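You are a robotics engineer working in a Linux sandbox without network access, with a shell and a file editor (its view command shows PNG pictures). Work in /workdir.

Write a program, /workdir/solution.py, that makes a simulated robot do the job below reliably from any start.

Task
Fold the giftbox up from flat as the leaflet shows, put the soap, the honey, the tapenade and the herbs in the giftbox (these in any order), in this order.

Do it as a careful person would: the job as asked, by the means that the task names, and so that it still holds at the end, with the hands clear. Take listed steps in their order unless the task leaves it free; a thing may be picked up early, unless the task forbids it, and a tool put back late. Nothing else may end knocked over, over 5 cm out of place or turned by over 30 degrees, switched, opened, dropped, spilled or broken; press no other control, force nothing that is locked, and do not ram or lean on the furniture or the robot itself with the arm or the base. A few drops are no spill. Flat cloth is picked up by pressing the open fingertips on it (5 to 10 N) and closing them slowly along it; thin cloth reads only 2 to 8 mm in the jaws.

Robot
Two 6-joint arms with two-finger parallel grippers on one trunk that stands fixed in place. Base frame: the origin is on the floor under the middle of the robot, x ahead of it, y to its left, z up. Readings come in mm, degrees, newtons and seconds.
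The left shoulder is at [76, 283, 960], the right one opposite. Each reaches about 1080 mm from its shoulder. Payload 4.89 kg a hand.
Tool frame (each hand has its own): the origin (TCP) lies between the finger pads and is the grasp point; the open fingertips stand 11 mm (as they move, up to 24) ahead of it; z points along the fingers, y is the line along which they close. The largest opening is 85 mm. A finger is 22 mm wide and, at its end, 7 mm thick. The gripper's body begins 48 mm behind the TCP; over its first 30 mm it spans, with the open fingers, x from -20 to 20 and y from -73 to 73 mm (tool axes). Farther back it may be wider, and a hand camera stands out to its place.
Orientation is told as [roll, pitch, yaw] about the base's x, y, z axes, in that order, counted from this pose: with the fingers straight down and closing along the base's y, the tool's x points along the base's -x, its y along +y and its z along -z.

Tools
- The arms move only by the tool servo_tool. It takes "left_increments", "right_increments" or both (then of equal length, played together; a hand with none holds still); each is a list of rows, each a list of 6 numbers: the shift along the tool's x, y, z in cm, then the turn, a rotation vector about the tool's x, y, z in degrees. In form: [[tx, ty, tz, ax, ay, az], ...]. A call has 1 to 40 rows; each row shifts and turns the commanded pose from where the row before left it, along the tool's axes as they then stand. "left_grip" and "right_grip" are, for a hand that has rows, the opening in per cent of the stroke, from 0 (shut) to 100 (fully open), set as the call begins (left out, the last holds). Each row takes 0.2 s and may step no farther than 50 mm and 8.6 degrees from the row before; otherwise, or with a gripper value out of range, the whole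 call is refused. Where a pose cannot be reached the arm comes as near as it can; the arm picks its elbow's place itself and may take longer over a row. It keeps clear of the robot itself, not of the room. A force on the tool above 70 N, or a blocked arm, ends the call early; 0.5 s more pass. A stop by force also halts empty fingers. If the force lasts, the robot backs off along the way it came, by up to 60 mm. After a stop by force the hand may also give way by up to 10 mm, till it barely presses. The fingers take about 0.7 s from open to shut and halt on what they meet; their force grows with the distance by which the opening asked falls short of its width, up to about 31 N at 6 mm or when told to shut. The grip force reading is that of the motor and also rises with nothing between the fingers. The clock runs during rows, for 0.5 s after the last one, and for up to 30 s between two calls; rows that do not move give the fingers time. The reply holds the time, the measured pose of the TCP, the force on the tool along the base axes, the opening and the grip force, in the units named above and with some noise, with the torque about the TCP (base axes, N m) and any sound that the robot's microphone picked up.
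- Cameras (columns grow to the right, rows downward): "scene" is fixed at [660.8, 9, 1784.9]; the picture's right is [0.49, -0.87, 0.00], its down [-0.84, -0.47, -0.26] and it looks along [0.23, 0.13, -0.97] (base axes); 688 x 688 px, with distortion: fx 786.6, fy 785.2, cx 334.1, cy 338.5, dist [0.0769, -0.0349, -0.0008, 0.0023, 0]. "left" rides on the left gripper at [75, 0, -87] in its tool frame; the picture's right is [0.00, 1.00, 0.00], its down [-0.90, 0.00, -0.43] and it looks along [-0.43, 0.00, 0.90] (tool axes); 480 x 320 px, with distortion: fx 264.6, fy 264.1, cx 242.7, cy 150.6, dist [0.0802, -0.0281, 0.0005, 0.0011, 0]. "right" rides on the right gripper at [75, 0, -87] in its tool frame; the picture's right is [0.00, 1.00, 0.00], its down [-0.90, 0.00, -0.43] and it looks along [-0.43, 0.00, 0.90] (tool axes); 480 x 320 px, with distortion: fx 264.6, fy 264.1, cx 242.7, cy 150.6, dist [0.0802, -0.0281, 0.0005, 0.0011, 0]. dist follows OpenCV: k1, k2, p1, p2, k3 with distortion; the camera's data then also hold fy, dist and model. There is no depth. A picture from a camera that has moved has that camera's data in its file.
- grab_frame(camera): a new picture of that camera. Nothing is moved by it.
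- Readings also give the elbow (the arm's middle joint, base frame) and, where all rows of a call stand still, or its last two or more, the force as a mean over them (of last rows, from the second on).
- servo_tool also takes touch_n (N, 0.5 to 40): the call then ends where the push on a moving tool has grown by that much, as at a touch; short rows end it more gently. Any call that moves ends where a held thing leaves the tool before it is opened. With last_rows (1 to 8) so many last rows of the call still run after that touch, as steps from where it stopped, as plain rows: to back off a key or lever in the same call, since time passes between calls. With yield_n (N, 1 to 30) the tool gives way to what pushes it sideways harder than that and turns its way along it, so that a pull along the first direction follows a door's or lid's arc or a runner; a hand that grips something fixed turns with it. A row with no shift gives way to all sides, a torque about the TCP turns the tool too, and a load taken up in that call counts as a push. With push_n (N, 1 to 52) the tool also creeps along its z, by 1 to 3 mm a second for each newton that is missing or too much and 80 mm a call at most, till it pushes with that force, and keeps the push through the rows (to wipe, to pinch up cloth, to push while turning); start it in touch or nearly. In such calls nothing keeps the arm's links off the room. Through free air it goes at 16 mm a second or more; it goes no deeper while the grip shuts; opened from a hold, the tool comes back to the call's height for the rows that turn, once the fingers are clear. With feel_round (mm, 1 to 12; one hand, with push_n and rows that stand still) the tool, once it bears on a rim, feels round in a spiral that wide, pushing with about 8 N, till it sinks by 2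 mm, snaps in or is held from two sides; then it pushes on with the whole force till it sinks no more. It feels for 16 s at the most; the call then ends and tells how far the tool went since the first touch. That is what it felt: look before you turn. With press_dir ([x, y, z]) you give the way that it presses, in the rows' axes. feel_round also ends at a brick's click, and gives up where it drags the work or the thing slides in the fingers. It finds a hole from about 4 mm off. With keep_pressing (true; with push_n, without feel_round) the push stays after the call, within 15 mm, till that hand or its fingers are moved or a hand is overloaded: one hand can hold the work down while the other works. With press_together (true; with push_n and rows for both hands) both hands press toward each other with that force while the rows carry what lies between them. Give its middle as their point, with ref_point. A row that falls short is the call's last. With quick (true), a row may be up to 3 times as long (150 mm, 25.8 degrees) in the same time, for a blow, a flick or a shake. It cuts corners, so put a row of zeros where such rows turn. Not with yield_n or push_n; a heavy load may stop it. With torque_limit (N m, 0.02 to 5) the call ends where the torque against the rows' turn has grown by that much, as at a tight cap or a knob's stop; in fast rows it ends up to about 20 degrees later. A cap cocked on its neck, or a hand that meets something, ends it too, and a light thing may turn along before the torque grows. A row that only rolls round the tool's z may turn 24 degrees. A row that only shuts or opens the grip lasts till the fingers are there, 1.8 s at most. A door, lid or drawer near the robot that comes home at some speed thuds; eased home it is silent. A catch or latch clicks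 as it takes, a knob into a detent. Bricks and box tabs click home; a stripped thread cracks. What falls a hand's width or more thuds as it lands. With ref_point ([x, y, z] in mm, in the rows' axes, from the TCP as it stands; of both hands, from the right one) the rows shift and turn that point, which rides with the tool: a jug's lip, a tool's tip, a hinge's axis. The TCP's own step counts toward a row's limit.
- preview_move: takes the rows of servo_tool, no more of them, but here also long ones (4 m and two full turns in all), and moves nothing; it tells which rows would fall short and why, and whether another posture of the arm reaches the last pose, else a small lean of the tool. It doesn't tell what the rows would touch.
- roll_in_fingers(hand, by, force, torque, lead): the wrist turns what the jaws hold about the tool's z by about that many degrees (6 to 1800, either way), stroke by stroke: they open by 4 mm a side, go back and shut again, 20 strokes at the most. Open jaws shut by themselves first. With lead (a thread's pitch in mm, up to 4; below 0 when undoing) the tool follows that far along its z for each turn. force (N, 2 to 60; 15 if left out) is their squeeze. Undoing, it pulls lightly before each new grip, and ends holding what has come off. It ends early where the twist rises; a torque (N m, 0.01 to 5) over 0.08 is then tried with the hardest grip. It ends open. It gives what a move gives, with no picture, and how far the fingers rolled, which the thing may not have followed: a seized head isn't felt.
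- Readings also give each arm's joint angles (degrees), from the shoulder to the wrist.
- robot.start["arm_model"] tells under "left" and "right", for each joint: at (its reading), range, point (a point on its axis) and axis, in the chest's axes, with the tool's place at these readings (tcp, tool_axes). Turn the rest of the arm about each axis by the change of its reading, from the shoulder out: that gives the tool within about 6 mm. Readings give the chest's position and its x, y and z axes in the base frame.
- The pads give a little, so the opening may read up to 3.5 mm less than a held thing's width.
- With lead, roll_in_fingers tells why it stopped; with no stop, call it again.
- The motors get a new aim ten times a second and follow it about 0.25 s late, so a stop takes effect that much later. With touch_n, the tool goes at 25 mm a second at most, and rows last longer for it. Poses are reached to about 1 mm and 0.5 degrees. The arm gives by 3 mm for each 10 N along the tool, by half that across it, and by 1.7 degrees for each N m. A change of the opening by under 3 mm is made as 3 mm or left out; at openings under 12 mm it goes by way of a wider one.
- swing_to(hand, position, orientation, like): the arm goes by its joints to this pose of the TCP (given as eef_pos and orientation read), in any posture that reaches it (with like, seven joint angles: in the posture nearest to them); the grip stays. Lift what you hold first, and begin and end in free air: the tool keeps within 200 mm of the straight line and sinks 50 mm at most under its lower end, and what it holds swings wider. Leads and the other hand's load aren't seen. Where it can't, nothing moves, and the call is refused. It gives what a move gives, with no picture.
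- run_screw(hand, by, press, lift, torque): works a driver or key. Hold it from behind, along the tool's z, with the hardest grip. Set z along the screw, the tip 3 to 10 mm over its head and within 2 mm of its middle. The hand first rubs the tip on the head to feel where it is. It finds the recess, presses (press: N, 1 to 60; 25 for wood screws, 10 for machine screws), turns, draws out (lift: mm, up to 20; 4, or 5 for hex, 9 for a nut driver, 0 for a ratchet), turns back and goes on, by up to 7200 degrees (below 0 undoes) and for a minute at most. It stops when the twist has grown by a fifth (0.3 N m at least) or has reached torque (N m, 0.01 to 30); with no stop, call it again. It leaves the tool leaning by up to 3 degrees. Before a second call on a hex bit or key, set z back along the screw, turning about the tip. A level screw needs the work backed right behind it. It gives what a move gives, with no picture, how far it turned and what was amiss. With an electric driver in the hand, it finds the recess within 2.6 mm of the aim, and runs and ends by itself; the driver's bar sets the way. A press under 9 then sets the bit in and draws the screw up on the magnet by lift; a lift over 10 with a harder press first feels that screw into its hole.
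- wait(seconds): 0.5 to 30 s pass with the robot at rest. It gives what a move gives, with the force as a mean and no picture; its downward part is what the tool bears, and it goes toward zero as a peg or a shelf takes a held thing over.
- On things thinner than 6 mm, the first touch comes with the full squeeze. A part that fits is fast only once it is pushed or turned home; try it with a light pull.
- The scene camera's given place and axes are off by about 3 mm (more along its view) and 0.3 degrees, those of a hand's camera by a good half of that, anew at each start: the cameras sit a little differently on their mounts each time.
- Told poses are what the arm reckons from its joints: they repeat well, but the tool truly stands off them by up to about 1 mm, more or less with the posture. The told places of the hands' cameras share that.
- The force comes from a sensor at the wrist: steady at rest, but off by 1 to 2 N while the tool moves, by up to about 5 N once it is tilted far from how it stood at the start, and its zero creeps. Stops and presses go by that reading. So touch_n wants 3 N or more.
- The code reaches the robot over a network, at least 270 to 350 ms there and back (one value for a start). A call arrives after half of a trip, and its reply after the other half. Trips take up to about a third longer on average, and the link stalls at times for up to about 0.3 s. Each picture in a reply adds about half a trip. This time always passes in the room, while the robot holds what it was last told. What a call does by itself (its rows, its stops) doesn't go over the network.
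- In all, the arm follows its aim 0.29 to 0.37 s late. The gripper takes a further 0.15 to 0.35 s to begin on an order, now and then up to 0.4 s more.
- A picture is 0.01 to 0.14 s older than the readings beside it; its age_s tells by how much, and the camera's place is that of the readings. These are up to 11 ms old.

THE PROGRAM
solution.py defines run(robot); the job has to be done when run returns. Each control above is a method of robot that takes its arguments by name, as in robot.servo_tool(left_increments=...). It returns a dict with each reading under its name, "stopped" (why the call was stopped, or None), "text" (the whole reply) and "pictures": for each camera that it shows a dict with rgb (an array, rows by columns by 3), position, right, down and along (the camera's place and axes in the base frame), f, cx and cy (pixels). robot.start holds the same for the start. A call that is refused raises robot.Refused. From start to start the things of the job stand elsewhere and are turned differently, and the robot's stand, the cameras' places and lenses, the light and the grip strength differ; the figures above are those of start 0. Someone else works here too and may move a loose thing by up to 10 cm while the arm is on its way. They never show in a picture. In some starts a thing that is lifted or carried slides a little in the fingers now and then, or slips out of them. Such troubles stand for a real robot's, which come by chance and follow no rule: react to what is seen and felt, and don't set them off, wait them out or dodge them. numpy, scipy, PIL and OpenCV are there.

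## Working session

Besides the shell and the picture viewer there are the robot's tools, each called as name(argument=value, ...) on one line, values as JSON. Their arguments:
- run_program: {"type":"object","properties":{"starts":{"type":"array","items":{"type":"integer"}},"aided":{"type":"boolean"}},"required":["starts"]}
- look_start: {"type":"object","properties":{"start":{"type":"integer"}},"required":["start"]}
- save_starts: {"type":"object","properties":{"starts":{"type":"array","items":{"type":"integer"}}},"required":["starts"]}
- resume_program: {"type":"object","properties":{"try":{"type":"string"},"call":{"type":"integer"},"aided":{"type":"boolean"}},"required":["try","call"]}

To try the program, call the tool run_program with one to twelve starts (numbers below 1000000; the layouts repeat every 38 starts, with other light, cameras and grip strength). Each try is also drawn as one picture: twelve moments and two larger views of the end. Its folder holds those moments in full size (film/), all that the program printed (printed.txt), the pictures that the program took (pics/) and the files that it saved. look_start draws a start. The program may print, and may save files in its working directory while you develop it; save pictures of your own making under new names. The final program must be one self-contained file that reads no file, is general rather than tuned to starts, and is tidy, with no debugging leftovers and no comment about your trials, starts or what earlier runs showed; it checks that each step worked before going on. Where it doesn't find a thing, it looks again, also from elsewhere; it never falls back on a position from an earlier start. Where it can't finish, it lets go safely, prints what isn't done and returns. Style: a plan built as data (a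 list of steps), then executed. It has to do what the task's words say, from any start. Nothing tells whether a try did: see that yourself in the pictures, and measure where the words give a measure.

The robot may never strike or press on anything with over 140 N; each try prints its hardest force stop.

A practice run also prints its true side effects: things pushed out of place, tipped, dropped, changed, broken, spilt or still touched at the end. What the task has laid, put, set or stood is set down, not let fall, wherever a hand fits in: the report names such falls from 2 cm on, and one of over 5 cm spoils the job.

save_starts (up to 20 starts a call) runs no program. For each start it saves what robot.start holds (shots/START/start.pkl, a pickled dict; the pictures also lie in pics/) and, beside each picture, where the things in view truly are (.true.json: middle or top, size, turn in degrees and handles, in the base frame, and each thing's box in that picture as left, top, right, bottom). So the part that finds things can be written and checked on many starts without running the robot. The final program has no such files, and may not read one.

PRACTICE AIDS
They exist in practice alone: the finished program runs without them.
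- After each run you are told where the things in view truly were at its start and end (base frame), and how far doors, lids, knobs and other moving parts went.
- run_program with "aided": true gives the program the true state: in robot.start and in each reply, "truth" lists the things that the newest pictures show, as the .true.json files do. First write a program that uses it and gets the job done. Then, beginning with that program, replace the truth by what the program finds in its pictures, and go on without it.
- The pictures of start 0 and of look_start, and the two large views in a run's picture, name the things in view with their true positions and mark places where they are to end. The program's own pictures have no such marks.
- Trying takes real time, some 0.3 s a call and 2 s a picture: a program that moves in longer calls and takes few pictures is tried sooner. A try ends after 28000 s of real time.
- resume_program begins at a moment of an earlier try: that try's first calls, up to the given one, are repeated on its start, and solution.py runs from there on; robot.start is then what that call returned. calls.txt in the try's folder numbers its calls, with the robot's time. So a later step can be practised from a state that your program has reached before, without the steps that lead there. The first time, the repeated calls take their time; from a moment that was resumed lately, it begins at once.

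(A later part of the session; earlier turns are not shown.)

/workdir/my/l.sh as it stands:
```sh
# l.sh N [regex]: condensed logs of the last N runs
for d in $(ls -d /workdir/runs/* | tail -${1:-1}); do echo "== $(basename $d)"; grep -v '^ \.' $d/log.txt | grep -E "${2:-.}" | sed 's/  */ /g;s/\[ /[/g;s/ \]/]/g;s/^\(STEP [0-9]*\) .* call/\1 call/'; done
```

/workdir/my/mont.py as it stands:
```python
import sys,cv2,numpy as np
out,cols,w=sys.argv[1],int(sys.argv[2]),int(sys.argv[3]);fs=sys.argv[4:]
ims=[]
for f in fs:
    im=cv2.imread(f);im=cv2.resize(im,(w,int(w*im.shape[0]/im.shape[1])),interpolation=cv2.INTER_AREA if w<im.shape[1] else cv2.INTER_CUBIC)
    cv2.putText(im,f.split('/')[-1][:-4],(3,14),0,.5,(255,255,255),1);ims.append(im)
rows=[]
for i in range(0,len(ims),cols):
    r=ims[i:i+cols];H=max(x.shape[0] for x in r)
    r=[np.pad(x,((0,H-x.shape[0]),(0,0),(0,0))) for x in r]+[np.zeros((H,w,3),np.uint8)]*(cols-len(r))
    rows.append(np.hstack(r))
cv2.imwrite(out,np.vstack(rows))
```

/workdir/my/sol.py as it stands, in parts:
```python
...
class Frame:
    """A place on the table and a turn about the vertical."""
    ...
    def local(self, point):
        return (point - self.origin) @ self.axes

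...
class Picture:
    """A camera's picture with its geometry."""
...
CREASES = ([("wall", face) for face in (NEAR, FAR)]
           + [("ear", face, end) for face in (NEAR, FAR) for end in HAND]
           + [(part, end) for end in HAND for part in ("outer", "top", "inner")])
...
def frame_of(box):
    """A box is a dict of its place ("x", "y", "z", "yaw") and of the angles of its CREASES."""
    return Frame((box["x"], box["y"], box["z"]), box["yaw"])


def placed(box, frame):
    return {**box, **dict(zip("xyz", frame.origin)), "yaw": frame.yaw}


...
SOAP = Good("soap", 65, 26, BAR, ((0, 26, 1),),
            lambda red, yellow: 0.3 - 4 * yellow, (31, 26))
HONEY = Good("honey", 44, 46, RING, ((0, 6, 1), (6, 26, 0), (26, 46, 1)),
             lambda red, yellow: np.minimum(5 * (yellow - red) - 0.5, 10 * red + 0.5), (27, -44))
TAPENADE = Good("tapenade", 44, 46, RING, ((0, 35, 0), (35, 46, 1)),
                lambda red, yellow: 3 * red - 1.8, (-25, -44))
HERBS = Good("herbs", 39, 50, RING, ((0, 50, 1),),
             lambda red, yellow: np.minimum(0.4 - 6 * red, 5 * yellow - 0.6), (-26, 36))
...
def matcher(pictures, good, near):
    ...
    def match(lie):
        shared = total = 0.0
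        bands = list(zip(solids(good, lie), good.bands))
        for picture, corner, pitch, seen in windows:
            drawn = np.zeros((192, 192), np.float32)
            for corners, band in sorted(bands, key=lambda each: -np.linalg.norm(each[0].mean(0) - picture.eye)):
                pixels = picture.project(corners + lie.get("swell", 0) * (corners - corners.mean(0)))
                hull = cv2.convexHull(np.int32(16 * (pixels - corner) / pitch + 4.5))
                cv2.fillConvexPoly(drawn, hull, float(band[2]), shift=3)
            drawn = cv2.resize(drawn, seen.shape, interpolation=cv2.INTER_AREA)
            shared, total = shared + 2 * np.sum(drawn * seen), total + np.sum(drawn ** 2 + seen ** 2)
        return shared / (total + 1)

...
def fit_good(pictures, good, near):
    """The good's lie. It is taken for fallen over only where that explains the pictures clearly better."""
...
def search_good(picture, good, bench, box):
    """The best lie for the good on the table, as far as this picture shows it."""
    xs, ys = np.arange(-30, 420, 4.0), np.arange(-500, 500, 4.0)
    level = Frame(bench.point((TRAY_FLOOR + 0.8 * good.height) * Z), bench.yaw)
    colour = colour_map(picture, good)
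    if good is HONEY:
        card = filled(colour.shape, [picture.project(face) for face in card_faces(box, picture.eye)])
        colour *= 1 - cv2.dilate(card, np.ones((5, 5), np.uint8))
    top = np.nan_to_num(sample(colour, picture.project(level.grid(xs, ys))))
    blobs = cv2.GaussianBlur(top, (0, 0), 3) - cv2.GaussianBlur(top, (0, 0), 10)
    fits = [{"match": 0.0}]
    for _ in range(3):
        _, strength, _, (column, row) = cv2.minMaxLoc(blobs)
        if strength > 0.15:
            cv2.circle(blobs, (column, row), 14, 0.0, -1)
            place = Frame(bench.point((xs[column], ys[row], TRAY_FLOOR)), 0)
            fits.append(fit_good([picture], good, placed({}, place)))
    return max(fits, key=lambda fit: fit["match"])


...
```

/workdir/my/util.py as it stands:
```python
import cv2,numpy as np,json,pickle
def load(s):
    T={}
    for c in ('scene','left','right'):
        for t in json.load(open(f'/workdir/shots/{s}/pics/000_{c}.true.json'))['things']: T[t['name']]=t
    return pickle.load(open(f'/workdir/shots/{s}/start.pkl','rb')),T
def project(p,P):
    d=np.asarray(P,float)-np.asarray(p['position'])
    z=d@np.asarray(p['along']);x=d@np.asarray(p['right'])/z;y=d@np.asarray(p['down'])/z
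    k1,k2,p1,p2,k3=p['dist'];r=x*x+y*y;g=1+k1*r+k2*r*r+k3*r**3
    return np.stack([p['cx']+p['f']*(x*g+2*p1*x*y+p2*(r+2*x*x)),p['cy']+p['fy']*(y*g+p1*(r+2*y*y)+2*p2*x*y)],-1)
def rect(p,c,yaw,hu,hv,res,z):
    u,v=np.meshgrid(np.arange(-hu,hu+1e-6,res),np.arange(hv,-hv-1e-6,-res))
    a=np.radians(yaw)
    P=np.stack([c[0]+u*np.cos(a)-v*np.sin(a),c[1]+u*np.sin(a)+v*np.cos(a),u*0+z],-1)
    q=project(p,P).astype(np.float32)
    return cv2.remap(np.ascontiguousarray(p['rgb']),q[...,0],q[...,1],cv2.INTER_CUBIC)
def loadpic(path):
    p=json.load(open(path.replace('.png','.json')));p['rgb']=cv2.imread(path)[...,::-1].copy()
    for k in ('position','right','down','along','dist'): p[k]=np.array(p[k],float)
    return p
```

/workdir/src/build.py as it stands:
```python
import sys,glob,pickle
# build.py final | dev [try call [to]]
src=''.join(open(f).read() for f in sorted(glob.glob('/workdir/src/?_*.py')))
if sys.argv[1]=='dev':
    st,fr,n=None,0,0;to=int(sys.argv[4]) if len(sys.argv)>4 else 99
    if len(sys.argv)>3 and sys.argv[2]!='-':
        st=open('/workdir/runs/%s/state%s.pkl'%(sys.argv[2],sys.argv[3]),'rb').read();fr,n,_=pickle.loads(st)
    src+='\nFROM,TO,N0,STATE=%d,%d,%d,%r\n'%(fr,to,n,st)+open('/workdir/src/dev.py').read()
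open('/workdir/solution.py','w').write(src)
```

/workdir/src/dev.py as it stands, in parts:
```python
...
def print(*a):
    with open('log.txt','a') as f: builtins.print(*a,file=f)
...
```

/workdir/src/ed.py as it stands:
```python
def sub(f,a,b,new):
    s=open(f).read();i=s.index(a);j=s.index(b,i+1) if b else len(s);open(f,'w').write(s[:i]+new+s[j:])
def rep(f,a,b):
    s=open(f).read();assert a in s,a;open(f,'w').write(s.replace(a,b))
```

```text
truly, parts that move: giftbox right inner wall turns from 90 (shut) to 0 (open) degrees: 0 at the start, 0 to 0 on the way, 0 at the end; giftbox right wall top turns from 90 (shut) to 0 (open) degrees: 0 at the start, 0 to 0 on the way, 0 at the end; giftbox right back ear turns from 90 (shut) to 0 (open) degrees: 0 at the start, 0 to 0.1 on the way, 0.1 at the end; giftbox right outer wall turns from 90 (shut) to 0 (open) degrees: 0 at the start, 0 to 0.1 on the way, 0 at the end; giftbox right front ear turns from 90 (shut) to 0 (open) degrees: 0 at the start, 0 to 0.1 on the way, 0.1 at the end; giftbox back wall turns from 90 (shut) to 0 (open) degrees: -0 at the start, -0 to 0.1 on the way, 0.1 at the end; giftbox front wall turns from 90 (shut) to 0 (open) degrees: 0 at the start, 0 to 0.3 on the way, 0.3 at the end; giftbox left inner wall turns from 90 (shut) to 0 (open) degrees: 0 at the start, 0 to 0 on the way, -0 at the end
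Traceback (most recent call last):
  File "solution.py", line 1181, in run
    def run(robot): SPY.append(Spy(robot));_run(SPY[0])
                                           ~~~~^^^^^^^^
  File "solution.py", line 1102, in run
    while left_to_do and attempt(job, left_to_do[0]):
                         ~~~~~~~^^^^^^^^^^^^^^^^^^^^
  File "solution.py", line 1093, in attempt
    step.action(job, *step.arguments)
    ~~~~~~~~~~~^^^^^^^^^^^^^^^^^^^^^^
  File "solution.py", line 1156, in act
    st.action(job,*a)
    ~~~~~~~~~^^^^^^^^
  File "solution.py", line 1034, in pack
    take(job, good)
    ~~~~^^^^^^^^^^^
  File "solution.py", line 982, in take
    lie = fit_good(pictures, good, lie)
  File "solution.py", line 1163, in fit_good
    l=_fit_good(p,g,n);t=SPY[0].T.get(g.name)
  File "solution.py", line 519, in fit_good
    fits = [climb(match, {**near, "yaw": near["yaw"] + turn, "tip": 0}, turning) for turn in (0, 90)]
            ~~~~~^^^^^^^^^^^^^^^^^^^^^^^^^^^^^^^^^^^^^^^^^^^^^^^^^^^^^^^^^^^^^^^
  File "solution.py", line 500, in climb
    trials = [corrected(lie, step, sign * size * vec(*step.values())) for step in steps for sign in (1, -1)]
              ~~~~~~~~~^^^^^^^^^^^^^^^^^^^^^^^^^^^^^^^^^^^^^^^^^^^^^^
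  File "solution.py", line 403, in corrected
    return {**box, **{name: box[name] + value for name, value in zip(names, values)}}
                            ~~~^^^^^^
KeyError: 'swell'

start 16: the program crashed; ended at 122 s after 67 calls; force stops 0; side effects: none; picture: runs/027_start16/film.png
truly, at the start (base frame, mm): giftbox middle [761.0, 229.0, 766.0], turned 97.0 degrees; soap middle [984.0, 270.0, 786.0], turned -75.0 degrees; giftbox inside top [757.0, 228.0, 767.0], turned 97.0 degrees; honey middle [984.0, 380.0, 796.0], turned -90.0 degrees; tapenade middle [986.0, -92.0, 796.0], turned -91.0 degrees; herbs middle [988.0, 18.0, 798.0], turned -91.0 degrees; giftbox left back ear middle [694.0, 105.0, 766.0], turned to 0.0 degrees (shut 90.0, open 0.0); giftbox right back ear middle [666.0, 333.0, 766.0], turned to 0.0 degrees (shut 90.0, open 0.0); giftbox left inner wall middle [780.0, 69.0, 766.0], turned to 0.0 degrees (shut 90.0, open 0.0); giftbox left wall top middle [777.0, 93.0, 766.0], turned to 0.0 degrees (shut 90.0, open 0.0); giftbox back wall middle [678.0, 219.0, 766.0], turned to 0.0 degrees (shut 90.0, open 0.0); giftbox left outer wall middle [774.0, 117.0, 766.0], turned to 0.0 degrees (shut 90.0, open 0.0); giftbox right outer wall middle [747.0, 341.0, 766.0], turned to 0.0 degrees (shut 90.0, open 0.0); giftbox right wall top middle [744.0, 365.0, 766.0], turned to 0.0 degrees (shut 90.0, open 0.0); giftbox right inner wall middle [742.0, 389.0, 766.0], turned to 0.0 degrees (shut 90.0, open 0.0); giftbox left front ear middle [856.0, 125.0, 766.0], turned to 0.0 degrees (shut 90.0, open 0.0)
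truly, at the end (base frame, mm): giftbox middle [737.0, 49.0, 766.0], turned 89.0 degrees; soap middle [984.0, 270.0, 786.0], turned -75.0 degrees; giftbox inside top [733.0, 49.0, 767.0], turned 89.0 degrees; honey middle [984.0, 380.0, 796.0], turned -90.0 degrees; tapenade middle [986.0, -92.0, 796.0], turned -91.0 degrees; herbs middle [988.0, 18.0, 798.0], turned -91.0 degrees; gift tray middle [984.0, 320.0, 771.0], turned -90.0 degrees; giftbox right inner wall middle [740.0, 210.0, 766.0], turned to 0.0 degrees (shut 90.0, open 0.0); giftbox front wall middle [820.0, 47.0, 766.0], turned to 0.1 degrees (shut 90.0, open 0.0); giftbox leaflet middle [1187.0, 127.0, 898.0], turned -98.0 degrees; gift tray middle [987.0, -32.0, 771.0], turned -91.0 degrees; giftbox left inner wall middle [733.0, -113.0, 766.0], turned to -0.0 degrees (shut 90.0, open 0.0); giftbox left back ear middle [653.0, -64.0, 766.0], turned to 0.1 degrees (shut 90.0, open 0.0); giftbox left front ear middle [816.0, -68.0, 766.0], turned to 0.1 degrees (shut 90.0, open 0.0); giftbox back wall middle [654.0, 50.0, 766.0], turned to 0.2 degrees (shut 90.0, open 0.0); giftbox left wall top middle [734.0, -89.0, 766.0], turned to -0.0 degrees (shut 90.0, open 0.0)
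truly, parts that move: giftbox left back ear turns from 90 (shut) to 0 (open) degrees: 0 at the start, 0 to 0.1 on the way, 0.1 at the end; giftbox right back ear turns from 90 (shut) to 0 (open) degrees: 0 at the start, 0 to 0.1 on the way, 0.1 at the end; giftbox left inner wall turns from 90 (shut) to 0 (open) degrees: 0 at the start, 0 to 0 on the way, -0 at the end; giftbox left wall top turns from 90 (shut) to 0 (open) degrees: 0 at the start, 0 to 0 on the way, -0 at the end; giftbox back wall turns from 90 (shut) to 0 (open) degrees: 0 at the start, 0 to 0.2 on the way, 0.2 at the end; giftbox left outer wall turns from 90 (shut) to 0 (open) degrees: 0 at the start, 0 to 0 on the way, 0 at the end; giftbox right outer wall turns from 90 (shut) to 0 (open) degrees: 0 at the start, 0 to 0 on the way, 0 at the end; giftbox right wall top turns from 90 (shut) to 0 (open) degrees: 0 at the start, 0 to 0 on the way, 0 at the end
Traceback (most recent call last):
  File "solution.py", line 1181, in run
    def run(robot): SPY.append(Spy(robot));_run(SPY[0])
                                           ~~~~^^^^^^^^
  File "solution.py", line 1102, in run
    while left_to_do and attempt(job, left_to_do[0]):
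                         ~~~~~~~^^^^^^^^^^^^^^^^^^^^
  File "solution.py", line 1093, in attempt
    step.action(job, *step.arguments)
    ~~~~~~~~~~~^^^^^^^^^^^^^^^^^^^^^^
  File "solution.py", line 1156, in act
    st.action(job,*a)
    ~~~~~~~~~^^^^^^^^
  File "solution.py", line 1034, in pack
    take(job, good)
    ~~~~^^^^^^^^^^^
  File "solution.py", line 982, in take
    lie = fit_good(pictures, good, lie)
  File "solution.py", line 1163, in fit_good
    l=_fit_good(p,g,n);t=SPY[0].T.get(g.name)
  File "solution.py", line 519, in fit_good
    fits = [climb(match, {**near, "yaw": near["yaw"] + turn, "tip": 0}, turning) for turn in (0, 90)]
            ~~~~~^^^^^^^^^^^^^^^^^^^^^^^^^^^^^^^^^^^^^^^^^^^^^^^^^^^^^^^^^^^^^^^
  File "solution.py", line 500, in climb
    trials = [corrected(lie, step, sign * size * vec(*step.values())) for step in steps for sign in (1, -1)]
              ~~~~~~~~~^^^^^^^^^^^^^^^^^^^^^^^^^^^^^^^^^^^^^^^^^^^^^^
  File "solution.py", line 403, in corrected
    return {**box, **{name: box[name] + value for name, value in zip(names, values)}}
                            ~~~^^^^^^
KeyError: 'swell'

start 6: the program crashed; ended at 122 s after 63 calls; force stops 0; side effects: none; picture: runs/027_start6/film.png
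truly, at the start (base frame, mm): giftbox middle [817.0, 31.0, 766.0], turned -80.0 degrees; soap middle [999.0, 174.0, 786.0], turned -73.0 degrees; giftbox inside top [821.0, 31.0, 767.0], turned -80.0 degrees; honey middle [995.0, 284.0, 796.0], turned -88.0 degrees; tapenade middle [986.0, -192.0, 796.0], turned -91.0 degrees; herbs middle [988.0, -82.0, 798.0], turned -91.0 degrees; giftbox left inner wall middle [789.0, 190.0, 766.0], turned to 0.0 degrees (shut 90.0, open 0.0); giftbox left wall top middle [793.0, 166.0, 766.0], turned to 0.0 degrees (shut 90.0, open 0.0); giftbox right front ear middle [757.0, -97.0, 766.0], turned to 0.0 degrees (shut 90.0, open 0.0); giftbox left front ear middle [717.0, 130.0, 766.0], turned to 0.0 degrees (shut 90.0, open 0.0); giftbox left outer wall middle [797.0, 142.0, 766.0], turned to 0.0 degrees (shut 90.0, open 0.0); giftbox left back ear middle [877.0, 158.0, 766.0], turned to 0.0 degrees (shut 90.0, open 0.0); giftbox front wall middle [735.0, 16.0, 766.0], turned to 0.0 degrees (shut 90.0, open 0.0); giftbox right inner wall middle [845.0, -128.0, 766.0], turned to 0.0 degrees (shut 90.0, open 0.0); giftbox right wall top middle [841.0, -104.0, 766.0], turned to 0.0 degrees (shut 90.0, open 0.0); giftbox right outer wall middle [837.0, -81.0, 766.0], turned to 0.0 degrees (shut 90.0, open 0.0)
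truly, at the end (base frame, mm): giftbox middle [737.0, 48.0, 766.0], turned -91.0 degrees; soap middle [999.0, 174.0, 786.0], turned -73.0 degrees; giftbox inside top [741.0, 48.0, 767.0], turned -91.0 degrees; honey middle [995.0, 284.0, 796.0], turned -88.0 degrees; tapenade middle [986.0, -192.0, 796.0], turned -91.0 degrees; herbs middle [988.0, -82.0, 798.0], turned -91.0 degrees; giftbox left back ear middle [821.0, 162.0, 766.0], turned to 0.1 degrees (shut 90.0, open 0.0); giftbox back wall middle [820.0, 47.0, 766.0], turned to 0.1 degrees (shut 90.0, open 0.0); gift tray middle [997.0, 224.0, 771.0], turned -88.0 degrees; giftbox left outer wall middle [739.0, 161.0, 766.0], turned to 0.0 degrees (shut 90.0, open 0.0); giftbox left wall top middle [740.0, 186.0, 766.0], turned to 0.0 degrees (shut 90.0, open 0.0); giftbox left inner wall middle [740.0, 209.0, 766.0], turned to 0.0 degrees (shut 90.0, open 0.0); giftbox right back ear middle [817.0, -68.0, 766.0], turned to 0.1 degrees (shut 90.0, open 0.0); giftbox left front ear middle [658.0, 165.0, 766.0], turned to 0.1 degrees (shut 90.0, open 0.0); giftbox right outer wall middle [735.0, -65.0, 766.0], turned to 0.2 degrees (shut 90.0, open 0.0); gift tray middle [987.0, -132.0, 771.0], turned -91.0 degrees
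truly, parts that move: giftbox left inner wall turns from 90 (shut) to 0 (open) degrees: 0 at the start, 0 to 0 on the way, 0 at the end; giftbox left wall top turns from 90 (shut) to 0 (open) degrees: 0 at the start, 0 to 0 on the way, 0 at the end; giftbox right front ear turns from 90 (shut) to 0 (open) degrees: 0 at the start, 0 to 0.1 on the way, 0.1 at the end; giftbox left front ear turns from 90 (shut) to 0 (open) degrees: 0 at the start, 0 to 0.1 on the way, 0.1 at the end; giftbox left outer wall turns from 90 (shut) to 0 (open) degrees: 0 at the start, 0 to 0 on the way, 0 at the end; giftbox left back ear turns from 90 (shut) to 0 (open) degrees: 0 at the start, 0 to 0.1 on the way, 0.1 at the end; giftbox front wall turns from 90 (shut) to 0 (open) degrees: 0 at the start, 0 to 0.3 on the way, 0.3 at the end; giftbox right inner wall turns from 90 (shut) to 0 (open) degrees: 0 at the start, 0 to 0 on the way, -0 at the end
Traceback (most recent call last):
  File "solution.py", line 1181, in run
    def run(robot): SPY.append(Spy(robot));_run(SPY[0])
                                           ~~~~^^^^^^^^
  File "solution.py", line 1102, in run
    while left_to_do and attempt(job, left_to_do[0]):
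                         ~~~~~~~^^^^^^^^^^^^^^^^^^^^
  File "solution.py", line 1093, in attempt
    step.action(job, *step.arguments)
    ~~~~~~~~~~~^^^^^^^^^^^^^^^^^^^^^^
  File "solution.py", line 1156, in act
    st.action(job,*a)
    ~~~~~~~~~^^^^^^^^
  File "solution.py", line 1034, in pack
    take(job, good)
    ~~~~^^^^^^^^^^^
  File "solution.py", line 982, in take
    lie = fit_good(pictures, good, lie)
  File "solution.py", line 1163, in fit_good
    l=_fit_good(p,g,n);t=SPY[0].T.get(g.name)
  File "solution.py", line 519, in fit_good
    fits = [climb(match, {**near, "yaw": near["yaw"] + turn, "tip": 0}, turning) for turn in (0, 90)]
            ~~~~~^^^^^^^^^^^^^^^^^^^^^^^^^^^^^^^^^^^^^^^^^^^^^^^^^^^^^^^^^^^^^^^
  File "solution.py", line 500, in climb
    trials = [corrected(lie, step, sign * size * vec(*step.values())) for step in steps for sign in (1, -1)]
              ~~~~~~~~~^^^^^^^^^^^^^^^^^^^^^^^^^^^^^^^^^^^^^^^^^^^^^^
  File "solution.py", line 403, in corrected
    return {**box, **{name: box[name] + value for name, value in zip(names, values)}}
                            ~~~^^^^^^
KeyError: 'swell'

start 7: the program crashed; ended at 101 s after 53 calls; force stops 0; side effects: none; picture: runs/027_start7/film.png
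truly, at the start (base frame, mm): giftbox middle [787.0, 31.0, 766.0], turned 79.0 degrees; soap middle [993.0, 208.0, 786.0], turned -76.0 degrees; giftbox inside top [783.0, 32.0, 767.0], turned 79.0 degrees; honey middle [995.0, 318.0, 796.0], turned -91.0 degrees; tapenade middle [972.0, -140.0, 796.0], turned -87.0 degrees; herbs middle [967.0, -30.0, 798.0], turned -87.0 degrees; giftbox right back ear middle [729.0, 159.0, 766.0], turned to 0.0 degrees (shut 90.0, open 0.0); giftbox right inner wall middle [817.0, 189.0, 766.0], turned to 0.0 degrees (shut 90.0, open 0.0); giftbox right wall top middle [813.0, 166.0, 766.0], turned to 0.0 degrees (shut 90.0, open 0.0); giftbox right outer wall middle [808.0, 142.0, 766.0], turned to 0.0 degrees (shut 90.0, open 0.0); giftbox left back ear middle [685.0, -66.0, 766.0], turned to 0.0 degrees (shut 90.0, open 0.0); giftbox back wall middle [705.0, 47.0, 766.0], turned to -0.0 degrees (shut 90.0, open 0.0); giftbox left inner wall middle [756.0, -127.0, 766.0], turned to 0.0 degrees (shut 90.0, open 0.0); giftbox left wall top middle [761.0, -104.0, 766.0], turned to 0.0 degrees (shut 90.0, open 0.0); giftbox right front ear middle [889.0, 128.0, 766.0], turned to 0.0 degrees (shut 90.0, open 0.0); giftbox left outer wall middle [766.0, -80.0, 766.0], turned to 0.0 degrees (shut 90.0, open 0.0)
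truly, at the end (base frame, mm): giftbox middle [738.0, 47.0, 766.0], turned 89.0 degrees; soap middle [993.0, 208.0, 786.0], turned -76.0 degrees; giftbox inside top [734.0, 47.0, 767.0], turned 89.0 degrees; honey middle [995.0, 318.0, 796.0], turned -91.0 degrees; tapenade middle [972.0, -140.0, 796.0], turned -87.0 degrees; herbs middle [967.0, -30.0, 798.0], turned -87.0 degrees; giftbox right front ear middle [822.0, 160.0, 766.0], turned to 0.1 degrees (shut 90.0, open 0.0); gift tray middle [994.0, 258.0, 771.0], turned -91.0 degrees; giftbox front wall middle [821.0, 45.0, 766.0], turned to 0.1 degrees (shut 90.0, open 0.0); giftbox right outer wall middle [740.0, 160.0, 766.0], turned to 0.0 degrees (shut 90.0, open 0.0); gift tray middle [969.0, -80.0, 771.0], turned -87.0 degrees; giftbox left front ear middle [817.0, -70.0, 766.0], turned to 0.1 degrees (shut 90.0, open 0.0); giftbox right back ear middle [658.0, 163.0, 766.0], turned to 0.1 degrees (shut 90.0, open 0.0); giftbox leaflet middle [1205.0, 108.0, 898.0], turned -84.0 degrees; giftbox back wall middle [655.0, 49.0, 766.0], turned to 0.1 degrees (shut 90.0, open 0.0); giftbox left outer wall middle [735.0, -66.0, 766.0], turned to 0.1 degrees (shut 90.0, open 0.0)
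truly, parts that move: giftbox right back ear turns from 90 (shut) to 0 (open) degrees: 0 at the start, 0 to 0.1 on the way, 0.1 at the end; giftbox right inner wall turns from 90 (shut) to 0 (open) degrees: 0 at the start, 0 to 0 on the way, -0 at the end; giftbox right wall top turns from 90 (shut) to 0 (open) degrees: 0 at the start, 0 to 0 on the way, -0 at the end; giftbox right outer wall turns from 90 (shut) to 0 (open) degrees: 0 at the start, 0 to 0 on the way, 0 at the end; giftbox left back ear turns from 90 (shut) to 0 (open) degrees: 0 at the start, 0 to 0 on the way, 0 at the end; giftbox back wall turns from 90 (shut) to 0 (open) degrees: -0 at the start, -0 to 0.1 on the way, 0.1 at the end; giftbox left inner wall turns from 90 (shut) to 0 (open) degrees: 0 at the start, 0 to 0 on the way, -0 at the end; giftbox left wall top turns from 90 (shut) to 0 (open) degrees: 0 at the start, 0 to 0 on the way, -0 at the end
Traceback (most recent call last):
  File "solution.py", line 1181, in run
    def run(robot): SPY.append(Spy(robot));_run(SPY[0])
                                           ~~~~^^^^^^^^
  File "solution.py", line 1102, in run
    while left_to_do and attempt(job, left_to_do[0]):
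                         ~~~~~~~^^^^^^^^^^^^^^^^^^^^
  File "solution.py", line 1093, in attempt
    step.action(job, *step.arguments)
    ~~~~~~~~~~~^^^^^^^^^^^^^^^^^^^^^^
  File "solution.py", line 1156, in act
    st.action(job,*a)
    ~~~~~~~~~^^^^^^^^
  File "solution.py", line 1034, in pack
    take(job, good)
    ~~~~^^^^^^^^^^^
  File "solution.py", line 982, in take
    lie = fit_good(pictures, good, lie)
  File "solution.py", line 1163, in fit_good
    l=_fit_good(p,g,n);t=SPY[0].T.get(g.name)
  File "solution.py", line 519, in fit_good
    fits = [climb(match, {**near, "yaw": near["yaw"] + turn, "tip": 0}, turning) for turn in (0, 90)]
            ~~~~~^^^^^^^^^^^^^^^^^^^^^^^^^^^^^^^^^^^^^^^^^^^^^^^^^^^^^^^^^^^^^^^
  File "solution.py", line 500, in climb
    trials = [corrected(lie, step, sign * size * vec(*step.values())) for step in steps for sign in (1, -1)]
              ~~~~~~~~~^^^^^^^^^^^^^^^^^^^^^^^^^^^^^^^^^^^^^^^^^^^^^^
  File "solution.py", line 403, in corrected
    return {**box, **{name: box[name] + value for name, value in zip(names, values)}}
                            ~~~^^^^^^
KeyError: 'swell'
```

```bash
cd /workdir/src && python3 - <<'E'
from ed import *
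rep('c_goods.py','lie.get("swell", 0)','lie["swell"]')
rep('c_goods.py','placed({}, place)','placed({"swell": 0.0}, place)')
E
cat >> build.py <<'E'
open('/workdir/my/sol.py','w').write(''.join(open(f).read() for f in sorted(glob.glob('/workdir/src/?_*.py'))))
E
python3 build.py dev - - 0; cd ../my; cat > g5.py <<'E'
from util import *
import time
from sol import *
np.set_printoptions(precision=1,suppress=True)
P=lambda n:Picture(loadpic('/workdir/runs/026_start2/pics/%s.png'%n))
bench=Frame((628.7,49.3,765),-1.1);box=placed(dict.fromkeys(CREASES,0.),Frame((685,48,765),-1.6))
for g,a,b,c,t in ((SOAP,'080_left','083_left','085_left',(948,257)),(HONEY,'107_left','110_left','112_left',(940,367)),(TAPENADE,'135_right','137_right','139_right',(936,-92)),(HERBS,'160_right','163_left','165_left',(938,18))):
    t0=time.time();l=search_good(P(a),g,bench,box);l2=fit_good([P(b),P(c)],g,l)
    print(g.name,frame_of(l2).origin-(*t,773),l2['swell'],l2['match'],time.time()-t0)
E
python3 g5.py; sh l.sh 8 'TROUB|CALIB|BENCH' | cut -c1-110 | grep -v BENCH | sed 's/CALIB.*ERR/C/' | tr '\n' ' '; sh l.sh 8 FIT1 | grep -E 'm 0.[789]' | sed 's/FIT1 soap//'
```

```text
soap [-1.5  0.1  3. ] -0.04 0.98512506 0.6935346126556396
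honey [ 0.6 -0.1  0.5] -0.03 0.95459646 0.43114495277404785
tapenade [ 1.4 -1.2 -0.5] -0.09 0.98833174 0.11536574363708496
herbs [-1.2 -0.4  3.5] -0.08 0.9040628 0.23623871803283691
== 027_start13  C [-1.3 -0.6 0.4] -0.3   C [-1.3 0.1 0.4] -0.1   TROUBLE Traceback (most recent call last): == 027_start16  C [-0.9 -0. 0.1] -0.4   C [-1.6 0.2 0.1] -0.4   TROUBLE Traceback (most recent call last): == 027_start20  C [-0.5 0.6 -0.5] -0.2   C [-0.1 0.1 -0.5] -0.4   TROUBLE Traceback (most recent call last): == 027_start24  C [-0.4 0.2 0.2] -0.3   C [-0.2 0.4 0.2] -0.3   TROUBLE Traceback (most recent call last): == 027_start29  C [-0.5 1.1 -0.8] -0.5   C [-1.5 1.1 -0.8] -0.5   TROUBLE Traceback (most recent call last): == 027_start33  C [-0. 0.1 -0.1] 0.1   C [0.2 -0.3 -0.1] 0.0   TROUBLE Traceback (most recent call last): == 027_start6  C [-0.2 -0.4 0.8] 0.0   C [-0.8 0.1 0.8] -0.1   TROUBLE Traceback (most recent call last): == 027_start7  C [0.4 0.3 0.1] 0.3   C [0.3 0.5 0.1] 0.4   TROUBLE Traceback (most recent call last):   [995.8 158.5 771.1] yaw 13 tip 0 m 0.97 ERR [0.8 -1.5 -1.9] 14.0 0
  [1154.7 449.9 771.1] yaw 86 tip 0 m 0.81 ERR [159.7 289.9 -1.9] 14.0 0
  [983.8 269.6 772.2] yaw 14 tip 0 m 0.98 ERR [-0.2 -0.4 -0.8] 15.0 0
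  [1147.5 548. 772.2] yaw 61 tip 0 m 0.80 ERR [163.5 278. -0.8] 15.0 0
  [992.5 207.8 772.5] yaw 13 tip 0 m 0.97 ERR [-0.5 -0.2 -0.5] 14.0 0
  [1146. 510.8 772.5] yaw -11 tip 0 m 0.84 ERR [153. 302.8 -0.5] 14.0 0
  [933.1 191.3 774.2] yaw 19 tip 0 m 0.96 ERR [-1.9 -0.7 1.2] 20.0 0
  [992.9 170.4 769.1] yaw 11 tip 0 m 0.98 ERR [0.9 0.4 -3.9] 12.0 0
  [991.6 208. 773.7] yaw 17 tip 0 m 0.98 ERR [-1.4 0. 0.7] 19.0 0
  [1147.2 499. 773.7] yaw 76 tip 0 m 0.84 ERR [154.2 291. 0.7] 19.0 0
  [998.6 172.5 773.9] yaw 16 tip 0 m 0.96 ERR [-0.4 -1.5 0.9] 17.0 0
  [1154.3 458.5 773.9] yaw -26 tip 0 m 0.71 ERR [155.3 284.5 0.9] 17.0 0
  [994. 207.5 771.2] yaw 13 tip 0 m 0.96 ERR [1. -0.5 -1.8] 14.0 0
  [1154.5 502.2 771.2] yaw 90 tip 0 m 0.79 ERR [161.5 294.2 -1.8] 14.0 0
```

```bash
cd /workdir/src && python3 - <<'E'
from ed import *
rep('c_goods.py','''            fits.append(fit_good([picture], good, placed({"swell": 0.0}, place)))
''','''            fit = fit_good([picture], good, placed({"swell": 0.0}, place))
            if bench.local(frame_of(fit).origin)[0] < xs[-1]:
                fits.append(fit)
''')
E
python3 build.py dev; cd ../my; python3 g5.py | head -1
```

```text
soap [-1.5  0.1  3. ] -0.04 0.98512506 0.6203398704528809
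```

run_program(starts=[11,20,13], aided=true)

```text
start 11: the program ran to its end; ended at 674 s after 297 calls; force stops 0; side effects: none; picture: runs/028_start11/film.png
truly, at the start (base frame, mm): giftbox middle [697.0, 65.0, 766.0], turned -105.0 degrees; soap middle [921.0, 167.0, 786.0], turned -74.0 degrees; giftbox inside top [701.0, 64.0, 767.0], turned -105.0 degrees; honey middle [919.0, 277.0, 796.0], turned -89.0 degrees; tapenade middle [918.0, -192.0, 796.0], turned -97.0 degrees; herbs middle [932.0, -83.0, 798.0], turned -97.0 degrees; giftbox right inner wall middle [656.0, -91.0, 766.0], turned to 0.0 degrees (shut 90.0, open 0.0); giftbox right wall top middle [662.0, -68.0, 766.0], turned to 0.0 degrees (shut 90.0, open 0.0); giftbox right back ear middle [747.0, -67.0, 766.0], turned to 0.0 degrees (shut 90.0, open 0.0); giftbox left front ear middle [647.0, 197.0, 766.0], turned to 0.0 degrees (shut 90.0, open 0.0); giftbox right outer wall middle [668.0, -44.0, 766.0], turned to 0.0 degrees (shut 90.0, open 0.0); gift tray middle [925.0, -133.0, 771.0], turned -97.0 degrees; giftbox left inner wall middle [737.0, 221.0, 766.0], turned to 0.0 degrees (shut 90.0, open 0.0); giftbox left wall top middle [731.0, 198.0, 766.0], turned to 0.0 degrees (shut 90.0, open 0.0); giftbox left outer wall middle [725.0, 174.0, 766.0], turned to 0.0 degrees (shut 90.0, open 0.0); giftbox right front ear middle [589.0, -26.0, 766.0], turned to 0.0 degrees (shut 90.0, open 0.0)
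truly, at the end (base frame, mm): giftbox middle [691.0, 44.0, 766.0], turned 89.0 degrees; soap middle [725.0, 72.0, 780.0], turned -91.0 degrees; giftbox inside top [687.0, 44.0, 767.0], turned 89.0 degrees; honey middle [718.0, 0.0, 790.0], turned -90.0 degrees; tapenade middle [666.0, 5.0, 790.0], turned -98.0 degrees; herbs middle [665.0, 82.0, 792.0], turned -98.0 degrees; giftbox left wall top middle [689.0, -44.0, 810.0], turned to 83.2 degrees (shut 90.0, open 0.0); giftbox right wall top middle [693.0, 133.0, 810.0], turned to 84.2 degrees (shut 90.0, open 0.0); giftbox left outer wall middle [689.0, -47.0, 788.0], turned to 89.4 degrees (shut 90.0, open 0.0); giftbox left inner wall middle [689.0, -42.0, 789.0], turned to 95.8 degrees (shut 90.0, open 0.0); giftbox right outer wall middle [693.0, 135.0, 788.0], turned to 89.4 degrees (shut 90.0, open 0.0); giftbox right inner wall middle [693.0, 130.0, 789.0], turned to 94.8 degrees (shut 90.0, open 0.0); giftbox left front ear middle [725.0, -45.0, 788.0], turned to 89.5 degrees (shut 90.0, open 0.0); giftbox back wall middle [630.0, 46.0, 788.0], turned to 89.2 degrees (shut 90.0, open 0.0); giftbox front wall middle [754.0, 43.0, 788.0], turned to 85.8 degrees (shut 90.0, open 0.0); gift tray middle [925.0, -133.0, 771.0], turned -97.0 degrees
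truly, parts that move: giftbox right inner wall turns from 90 (shut) to 0 (open) degrees: 0 at the start, 0 to 102.4 on the way, 94.8 at the end; giftbox right wall top turns from 90 (shut) to 0 (open) degrees: 0 at the start, 0 to 103.6 on the way, 84.2 at the end; giftbox right back ear turns from 90 (shut) to 0 (open) degrees: 0 at the start, -10.1 to 158.7 on the way, 89.5 at the end; giftbox left front ear turns from 90 (shut) to 0 (open) degrees: 0 at the start, -14 to 155.2 on the way, 89.5 at the end; giftbox right outer wall turns from 90 (shut) to 0 (open) degrees: 0 at the start, 0 to 90.1 on the way, 89.4 at the end; giftbox left inner wall turns from 90 (shut) to 0 (open) degrees: 0 at the start, 0 to 106.2 on the way, 95.8 at the end; giftbox left wall top turns from 90 (shut) to 0 (open) degrees: 0 at the start, 0 to 102.7 on the way, 83.2 at the end; giftbox left outer wall turns from 90 (shut) to 0 (open) degrees: 0 at the start, 0 to 90.6 on the way, 89.4 at the end

start 20: the program ran to its end; ended at 749 s after 334 calls; force stops 0; side effects: none; picture: runs/028_start20/film.png
truly, at the start (base frame, mm): giftbox middle [796.0, 147.0, 766.0], turned 74.0 degrees; soap middle [993.0, 208.0, 786.0], turned -76.0 degrees; giftbox inside top [792.0, 148.0, 767.0], turned 74.0 degrees; honey middle [995.0, 318.0, 796.0], turned -91.0 degrees; tapenade middle [961.0, -81.0, 796.0], turned -106.0 degrees; herbs middle [991.0, 25.0, 798.0], turned -106.0 degrees; giftbox right back ear middle [749.0, 280.0, 766.0], turned to 0.0 degrees (shut 90.0, open 0.0); giftbox left back ear middle [686.0, 59.0, 766.0], turned to 0.0 degrees (shut 90.0, open 0.0); giftbox left inner wall middle [752.0, -8.0, 766.0], turned to 0.0 degrees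 (shut 90.0, open 0.0); giftbox left wall top middle [758.0, 15.0, 766.0], turned to 0.0 degrees (shut 90.0, open 0.0); giftbox back wall middle [716.0, 170.0, 766.0], turned to -0.0 degrees (shut 90.0, open 0.0); giftbox right wall top middle [833.0, 279.0, 766.0], turned to 0.0 degrees (shut 90.0, open 0.0); giftbox right outer wall middle [827.0, 256.0, 766.0], turned to 0.0 degrees (shut 90.0, open 0.0); giftbox right inner wall middle [840.0, 303.0, 766.0], turned to 0.0 degrees (shut 90.0, open 0.0); giftbox left outer wall middle [765.0, 39.0, 766.0], turned to 0.0 degrees (shut 90.0, open 0.0); giftbox right front ear middle [906.0, 236.0, 766.0], turned to 0.0 degrees (shut 90.0, open 0.0)
truly, at the end (base frame, mm): giftbox middle [738.0, 48.0, 766.0], turned -91.0 degrees; soap middle [770.0, 78.0, 780.0], turned -92.0 degrees; giftbox inside top [742.0, 48.0, 767.0], turned -91.0 degrees; honey middle [763.0, 5.0, 790.0], turned -92.0 degrees; tapenade middle [713.0, 4.0, 790.0], turned -106.0 degrees; herbs middle [714.0, 85.0, 792.0], turned -107.0 degrees; giftbox right wall top middle [736.0, -41.0, 810.0], turned to 83.9 degrees (shut 90.0, open 0.0); giftbox left wall top middle [739.0, 137.0, 810.0], turned to 84.6 degrees (shut 90.0, open 0.0); giftbox right outer wall middle [736.0, -43.0, 788.0], turned to 89.4 degrees (shut 90.0, open 0.0); giftbox left outer wall middle [740.0, 139.0, 788.0], turned to 89.3 degrees (shut 90.0, open 0.0); giftbox right inner wall middle [736.0, -38.0, 789.0], turned to 95.1 degrees (shut 90.0, open 0.0); giftbox left inner wall middle [739.0, 134.0, 789.0], turned to 94.4 degrees (shut 90.0, open 0.0); giftbox right back ear middle [773.0, -41.0, 789.0], turned to 89.5 degrees (shut 90.0, open 0.0); giftbox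 front wall middle [677.0, 49.0, 788.0], turned to 89.4 degrees (shut 90.0, open 0.0)
truly, parts that move: giftbox right back ear turns from 90 (shut) to 0 (open) degrees: 0 at the start, -8.1 to 154.8 on the way, 89.5 at the end; giftbox left back ear turns from 90 (shut) to 0 (open) degrees: 0 at the start, -8.1 to 153.7 on the way, 89.5 at the end; giftbox left inner wall turns from 90 (shut) to 0 (open) degrees: 0 at the start, 0 to 104.1 on the way, 94.4 at the end; giftbox left wall top turns from 90 (shut) to 0 (open) degrees: 0 at the start, 0 to 103.6 on the way, 84.6 at the end; giftbox back wall turns from 90 (shut) to 0 (open) degrees: -0 at the start, -0 to 141.7 on the way, 84.3 at the end; giftbox right wall top turns from 90 (shut) to 0 (open) degrees: 0 at the start, 0 to 103.3 on the way, 83.9 at the end; giftbox right outer wall turns from 90 (shut) to 0 (open) degrees: 0 at the start, 0 to 90.6 on the way, 89.4 at the end; giftbox right inner wall turns from 90 (shut) to 0 (open) degrees: 0 at the start, 0 to 104.9 on the way, 95.1 at the end

start 13: the program ran to its end; ended at 677 s after 303 calls; force stops 0; side effects: none; picture: runs/028_start13/film.png
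truly, at the start (base frame, mm): giftbox middle [778.0, 1.0, 766.0], turned -74.0 degrees; soap middle [995.0, 160.0, 786.0], turned -76.0 degrees; giftbox inside top [782.0, 2.0, 767.0], turned -74.0 degrees; honey middle [997.0, 270.0, 796.0], turned -91.0 degrees; tapenade middle [1031.0, -247.0, 796.0], turned -4.0 degrees; herbs middle [921.0, -238.0, 798.0], turned -4.0 degrees; giftbox left front ear middle [668.0, 89.0, 766.0], turned to 0.0 degrees (shut 90.0, open 0.0); giftbox left inner wall middle [733.0, 156.0, 766.0], turned to 0.0 degrees (shut 90.0, open 0.0); giftbox left wall top middle [740.0, 133.0, 766.0], turned to 0.0 degrees (shut 90.0, open 0.0); giftbox right front ear middle [731.0, -132.0, 766.0], turned to 0.0 degrees (shut 90.0, open 0.0); giftbox left outer wall middle [747.0, 110.0, 766.0], turned to 0.0 degrees (shut 90.0, open 0.0); giftbox right inner wall middle [822.0, -154.0, 766.0], turned to 0.0 degrees (shut 90.0, open 0.0); giftbox right wall top middle [816.0, -131.0, 766.0], turned to 0.0 degrees (shut 90.0, open 0.0); giftbox right outer wall middle [809.0, -107.0, 766.0], turned to 0.0 degrees (shut 90.0, open 0.0); giftbox front wall middle [698.0, -22.0, 766.0], turned to 0.0 degrees (shut 90.0, open 0.0); giftbox left back ear middle [824.0, 134.0, 766.0], turned to 0.0 degrees (shut 90.0, open 0.0)
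truly, at the end (base frame, mm): giftbox middle [741.0, 49.0, 766.0], turned 89.0 degrees; soap middle [781.0, 77.0, 780.0], turned -92.0 degrees; giftbox inside top [737.0, 49.0, 767.0], turned 89.0 degrees; honey middle [767.0, 5.0, 790.0], turned -93.0 degrees; tapenade middle [719.0, 6.0, 790.0], turned -4.0 degrees; herbs middle [721.0, 87.0, 792.0], turned -5.0 degrees; giftbox left wall top middle [740.0, -40.0, 810.0], turned to 87.3 degrees (shut 90.0, open 0.0); giftbox right wall top middle [743.0, 138.0, 810.0], turned to 83.2 degrees (shut 90.0, open 0.0); giftbox left outer wall middle [740.0, -42.0, 788.0], turned to 89.3 degrees (shut 90.0, open 0.0); giftbox left inner wall middle [740.0, -37.0, 789.0], turned to 91.8 degrees (shut 90.0, open 0.0); giftbox right outer wall middle [743.0, 140.0, 788.0], turned to 89.4 degrees (shut 90.0, open 0.0); giftbox right inner wall middle [743.0, 135.0, 789.0], turned to 95.8 degrees (shut 90.0, open 0.0); giftbox back wall middle [680.0, 50.0, 788.0], turned to 89.0 degrees (shut 90.0, open 0.0)
truly, parts that move: giftbox left front ear turns from 90 (shut) to 0 (open) degrees: 0 at the start, -11.3 to 156.1 on the way, 89.5 at the end; giftbox left inner wall turns from 90 (shut) to 0 (open) degrees: 0 at the start, 0 to 95.1 on the way, 91.8 at the end; giftbox left wall top turns from 90 (shut) to 0 (open) degrees: 0 at the start, 0 to 103.1 on the way, 87.3 at the end; giftbox right front ear turns from 90 (shut) to 0 (open) degrees: 0 at the start, -11.3 to 155 on the way, 89.5 at the end; giftbox left outer wall turns from 90 (shut) to 0 (open) degrees: 0 at the start, 0 to 90.6 on the way, 89.3 at the end; giftbox right inner wall turns from 90 (shut) to 0 (open) degrees: 0 at the start, 0 to 103.9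 on the way, 95.8 at the end; giftbox right wall top turns from 90 (shut) to 0 (open) degrees: 0 at the start, 0 to 103.4 on the way, 83.2 at the end; giftbox right outer wall turns from 90 (shut) to 0 (open) degrees: 0 at the start, 0 to 90 on the way, 89.4 at the end
```

```bash
cd /workdir && sh my/l.sh 3 'TROUB|FIT2|TEXT'; cat runs/028_*/printed.txt; for s in 11 20 13; do awk '/STEP 13/,0' runs/028_start$s/log.txt | grep -E 'SURVEY|touch' | sed 's/  */ /g' | cut -c1-120; done; cd runs; python3 ../my/mont.py ../my/v.jpg 3 480 $(for s in 11 20 13; do ls 028_start$s/pics/*.png | tail -3; done)
```

```text
== 028_start11
 FIT2 soap [920.8 166.9 770.5] yaw 17 tip 0 m 0.93 ERR [-0.2 -0.1 -2.5] 16.0 0
 FIT2 honey [918.6 278.4 771.5] yaw 0 tip 0 m 0.96 ERR [-0.4 1.4 -1.5] 1.0 0
 FIT2 tapenade [918.4 -191.4 772.5] yaw 0 tip 0 m 0.99 ERR [0.4 0.6 -0.5] -7.0 0
 FIT2 herbs [932.5 -82.1 774.] yaw 0 tip 0 m 0.91 ERR [0.5 0.9 1.] -7.0 0
== 028_start13
 FIT2 soap [994. 159. 772.6] yaw 14 tip 0 m 0.99 ERR [-1. -1. -0.4] 14.0 0
 FIT2 honey [995.9 269.3 773.1] yaw 0 tip 0 m 0.93 ERR [-1.1 -0.7 0.1] -1.0 0
 FIT2 tapenade [1029.1 -246.3 773.1] yaw 0 tip 0 m 0.97 ERR [-1.9 0.7 0.1] 86.0 0
 FIT2 herbs [921. -239.6 775.1] yaw 0 tip 0 m 0.88 ERR [-0. -1.6 2.1] 86.0 0
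== 028_start20
 FIT2 soap [992.7 207.3 771.3] yaw 14 tip 0 m 0.99 ERR [-0.3 -0.7 -1.7] 14.0 0
 TROUBLE Trouble('the soap slipped out')
 FIT2 soap [988.4 204.3 772.8] yaw 193 tip 0 m 0.99 ERR [-1.6 0.3 -0.2] 11.0 0
 FIT2 honey [995.9 318.1 771.3] yaw 0 tip 0 m 0.94 ERR [0.9 0.1 -1.7] -1.0 0
 FIT2 tapenade [961.2 -80.4 772.3] yaw 0 tip 0 m 0.98 ERR [0.2 0.6 -0.7] -16.0 0
 FIT2 herbs [990.2 25.5 773.8] yaw 0 tip 0 m 0.85 ERR [-0.8 0.5 0.8] -16.0 0
 SURVEYr q0.99 [691.5 45.3 764.7] -1.1 w-1=91 w+1=89 o+1=90 o-1=90 ERR [ 0.5 1.3 -0.3] -0.1 BW=90 FW=86 LBE=90 LFE=90 LI
 .220 l [724.2 70.9 787.1] F [ 0. -1. 1.3] w 65.2 oF 1.1 touch
 SURVEYl q0.92 [691.3 44.7 764.7] -0.8 w-1=91 w+1=88 o+1=90 o-1=90 ERR [ 0.3 0.7 -0.3] 0.2 BW=90 FW=86 LBE=90 LFE=90 LIW
 .242 l [718.9 0.1 804.8] F [ 0. -0.5 0.9] w 44.0 oF 1.0 touch
 SURVEYl q0.97 [691.5 48.5 764.7] -0.9 w-1=91 w+1=88 o+1=90 o-1=90 ERR [ 0.5 4.5 -0.3] 0.1 BW=90 FW=86 LBE=90 LFE=90 LIW
 .265 r [665.3 4.9 806.4] F [-0.6 -0.1 1. ] w 43.6 oF 1.7 touch
 SURVEYr q0.99 [691.6 45.9 764.7] -1.3 w-1=91 w+1=89 o+1=90 o-1=90 ERR [ 0.6 1.9 -0.3] -0.3 BW=89 FW=86 LBE=90 LFE=90 LI
 .287 r [663.2 82. 811.7] F [-0.6 -0.4 1.2] w 38.8 oF 2.1 touch
 SURVEYr q0.99 [691.6 45.6 764.7] -1.3 w-1=91 w+1=89 o+1=90 o-1=90 ERR [ 0.6 1.6 -0.3] -0.3 BW=89 FW=86 LBE=90 LFE=90 LI
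 SURVEYr q0.98 [737. 48.1 764.5] -1.1 w-1=89 w+1=86 o+1=90 o-1=90 ERR [-1. 0.1 -0.5] -0.1 BW=84 FW=90 LBE=90 LFE=90 LIW=
 SURVEYl q0.99 [736.8 48.7 764.5] -0.6 w-1=90 w+1=86 o+1=90 o-1=90 ERR [-1.2 0.7 -0.5] 0.4 BW=84 FW=90 LBE=90 LFE=90 LIW
 .256 l [767.5 74.2 795. ] F [-0.1 0.2 0.1] w 65.1 oF 0.2 touch
 SURVEYl q0.98 [736.7 48.8 764.5] -0.8 w-1=90 w+1=86 o+1=90 o-1=90 ERR [-1.3 0.8 -0.5] 0.2 BW=84 FW=90 LBE=90 LFE=90 LIW
 .278 l [761.4 4.8 804.7] F [-0.5 0.6 0.2] w 44.1 oF 0.3 touch
 SURVEYl q0.98 [737.3 49.4 764.5] -0.1 w-1=90 w+1=87 o+1=90 o-1=90 ERR [-0.7 1.4 -0.5] 0.9 BW=84 FW=90 LBE=90 LFE=90 LIW
 .301 r [709.2 3.7 804.1] F [ 0. 1.4 -0.1] w 43.7 oF 0.0 touch
 SURVEYr q0.94 [737.2 48.2 764.5] -1.1 w-1=89 w+1=87 o+1=90 o-1=90 ERR [-0.8 0.2 -0.5] -0.1 BW=84 FW=90 LBE=90 LFE=90 LI
 .324 l [706.6 85.7 810.2] F [-0.4 1.6 0.1] w 38.9 oF 0.9 touch
 SURVEYl q0.82 [743.4 49.2 764.5] -0.1 w-1=83 w+1=95 o+1=90 o-1=90 ERR [ 5.4 1.2 -0.5] 0.9 BW=84 FW=89 LBE=90 LFE=90 LIW
 SURVEYr q0.89 [746.9 48.8 765.1] -1.4 w-1=84 w+1=95 o+1=90 o-1=90 ERR [ 4.9 -0.2 0.1] -0.4 BW=90 FW=86 LBE=90 LFE=90 LI
 .220 l [777.7 73.9 789.8] F [0.9 0. 0.5] w 64.9 oF 0.6 touch
 SURVEYl q0.81 [743.6 49.1 765.1] -0.6 w-1=87 w+1=90 o+1=90 o-1=90 ERR [1.6 0.1 0.1] 0.4 BW=90 FW=86 LBE=90 LFE=90 LIW=9
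 .248 l [764. 4.6 806.1] F [ 0.7 -0.1 0.4] w 43.9 oF 0.6 touch
 SURVEYl q0.87 [741.5 49.4 765.1] -0.1 w-1=88 w+1=88 o+1=90 o-1=90 ERR [0.5 0.4 0.1] 0.9 BW=89 FW=86 LBE=90 LFE=90 LIW=9
 .271 r [715.3 6.5 807.6] F [-0.6 0.2 1. ] w 43.9 oF 0.0 touch
 SURVEYr q0.90 [746.7 49.4 765.1] -1.2 w-1=82 w+1=95 o+1=90 o-1=90 ERR [5.7 0.4 0.1] -0.2 BW=89 FW=85 LBE=90 LFE=90 LIW=
 .293 r [723.7 87.1 814.3] F [0.7 0.3 0.1] w 39.1 oF -0.7 touch
 SURVEYr q0.97 [739.5 49.8 765.1] -0.9 w-1=112 w+1=86 o+1=90 o-1=90 ERR [-1.5 0.8 0.1] 0.1 BW=89 FW=85 LBE=90 LFE=90 LIW
```

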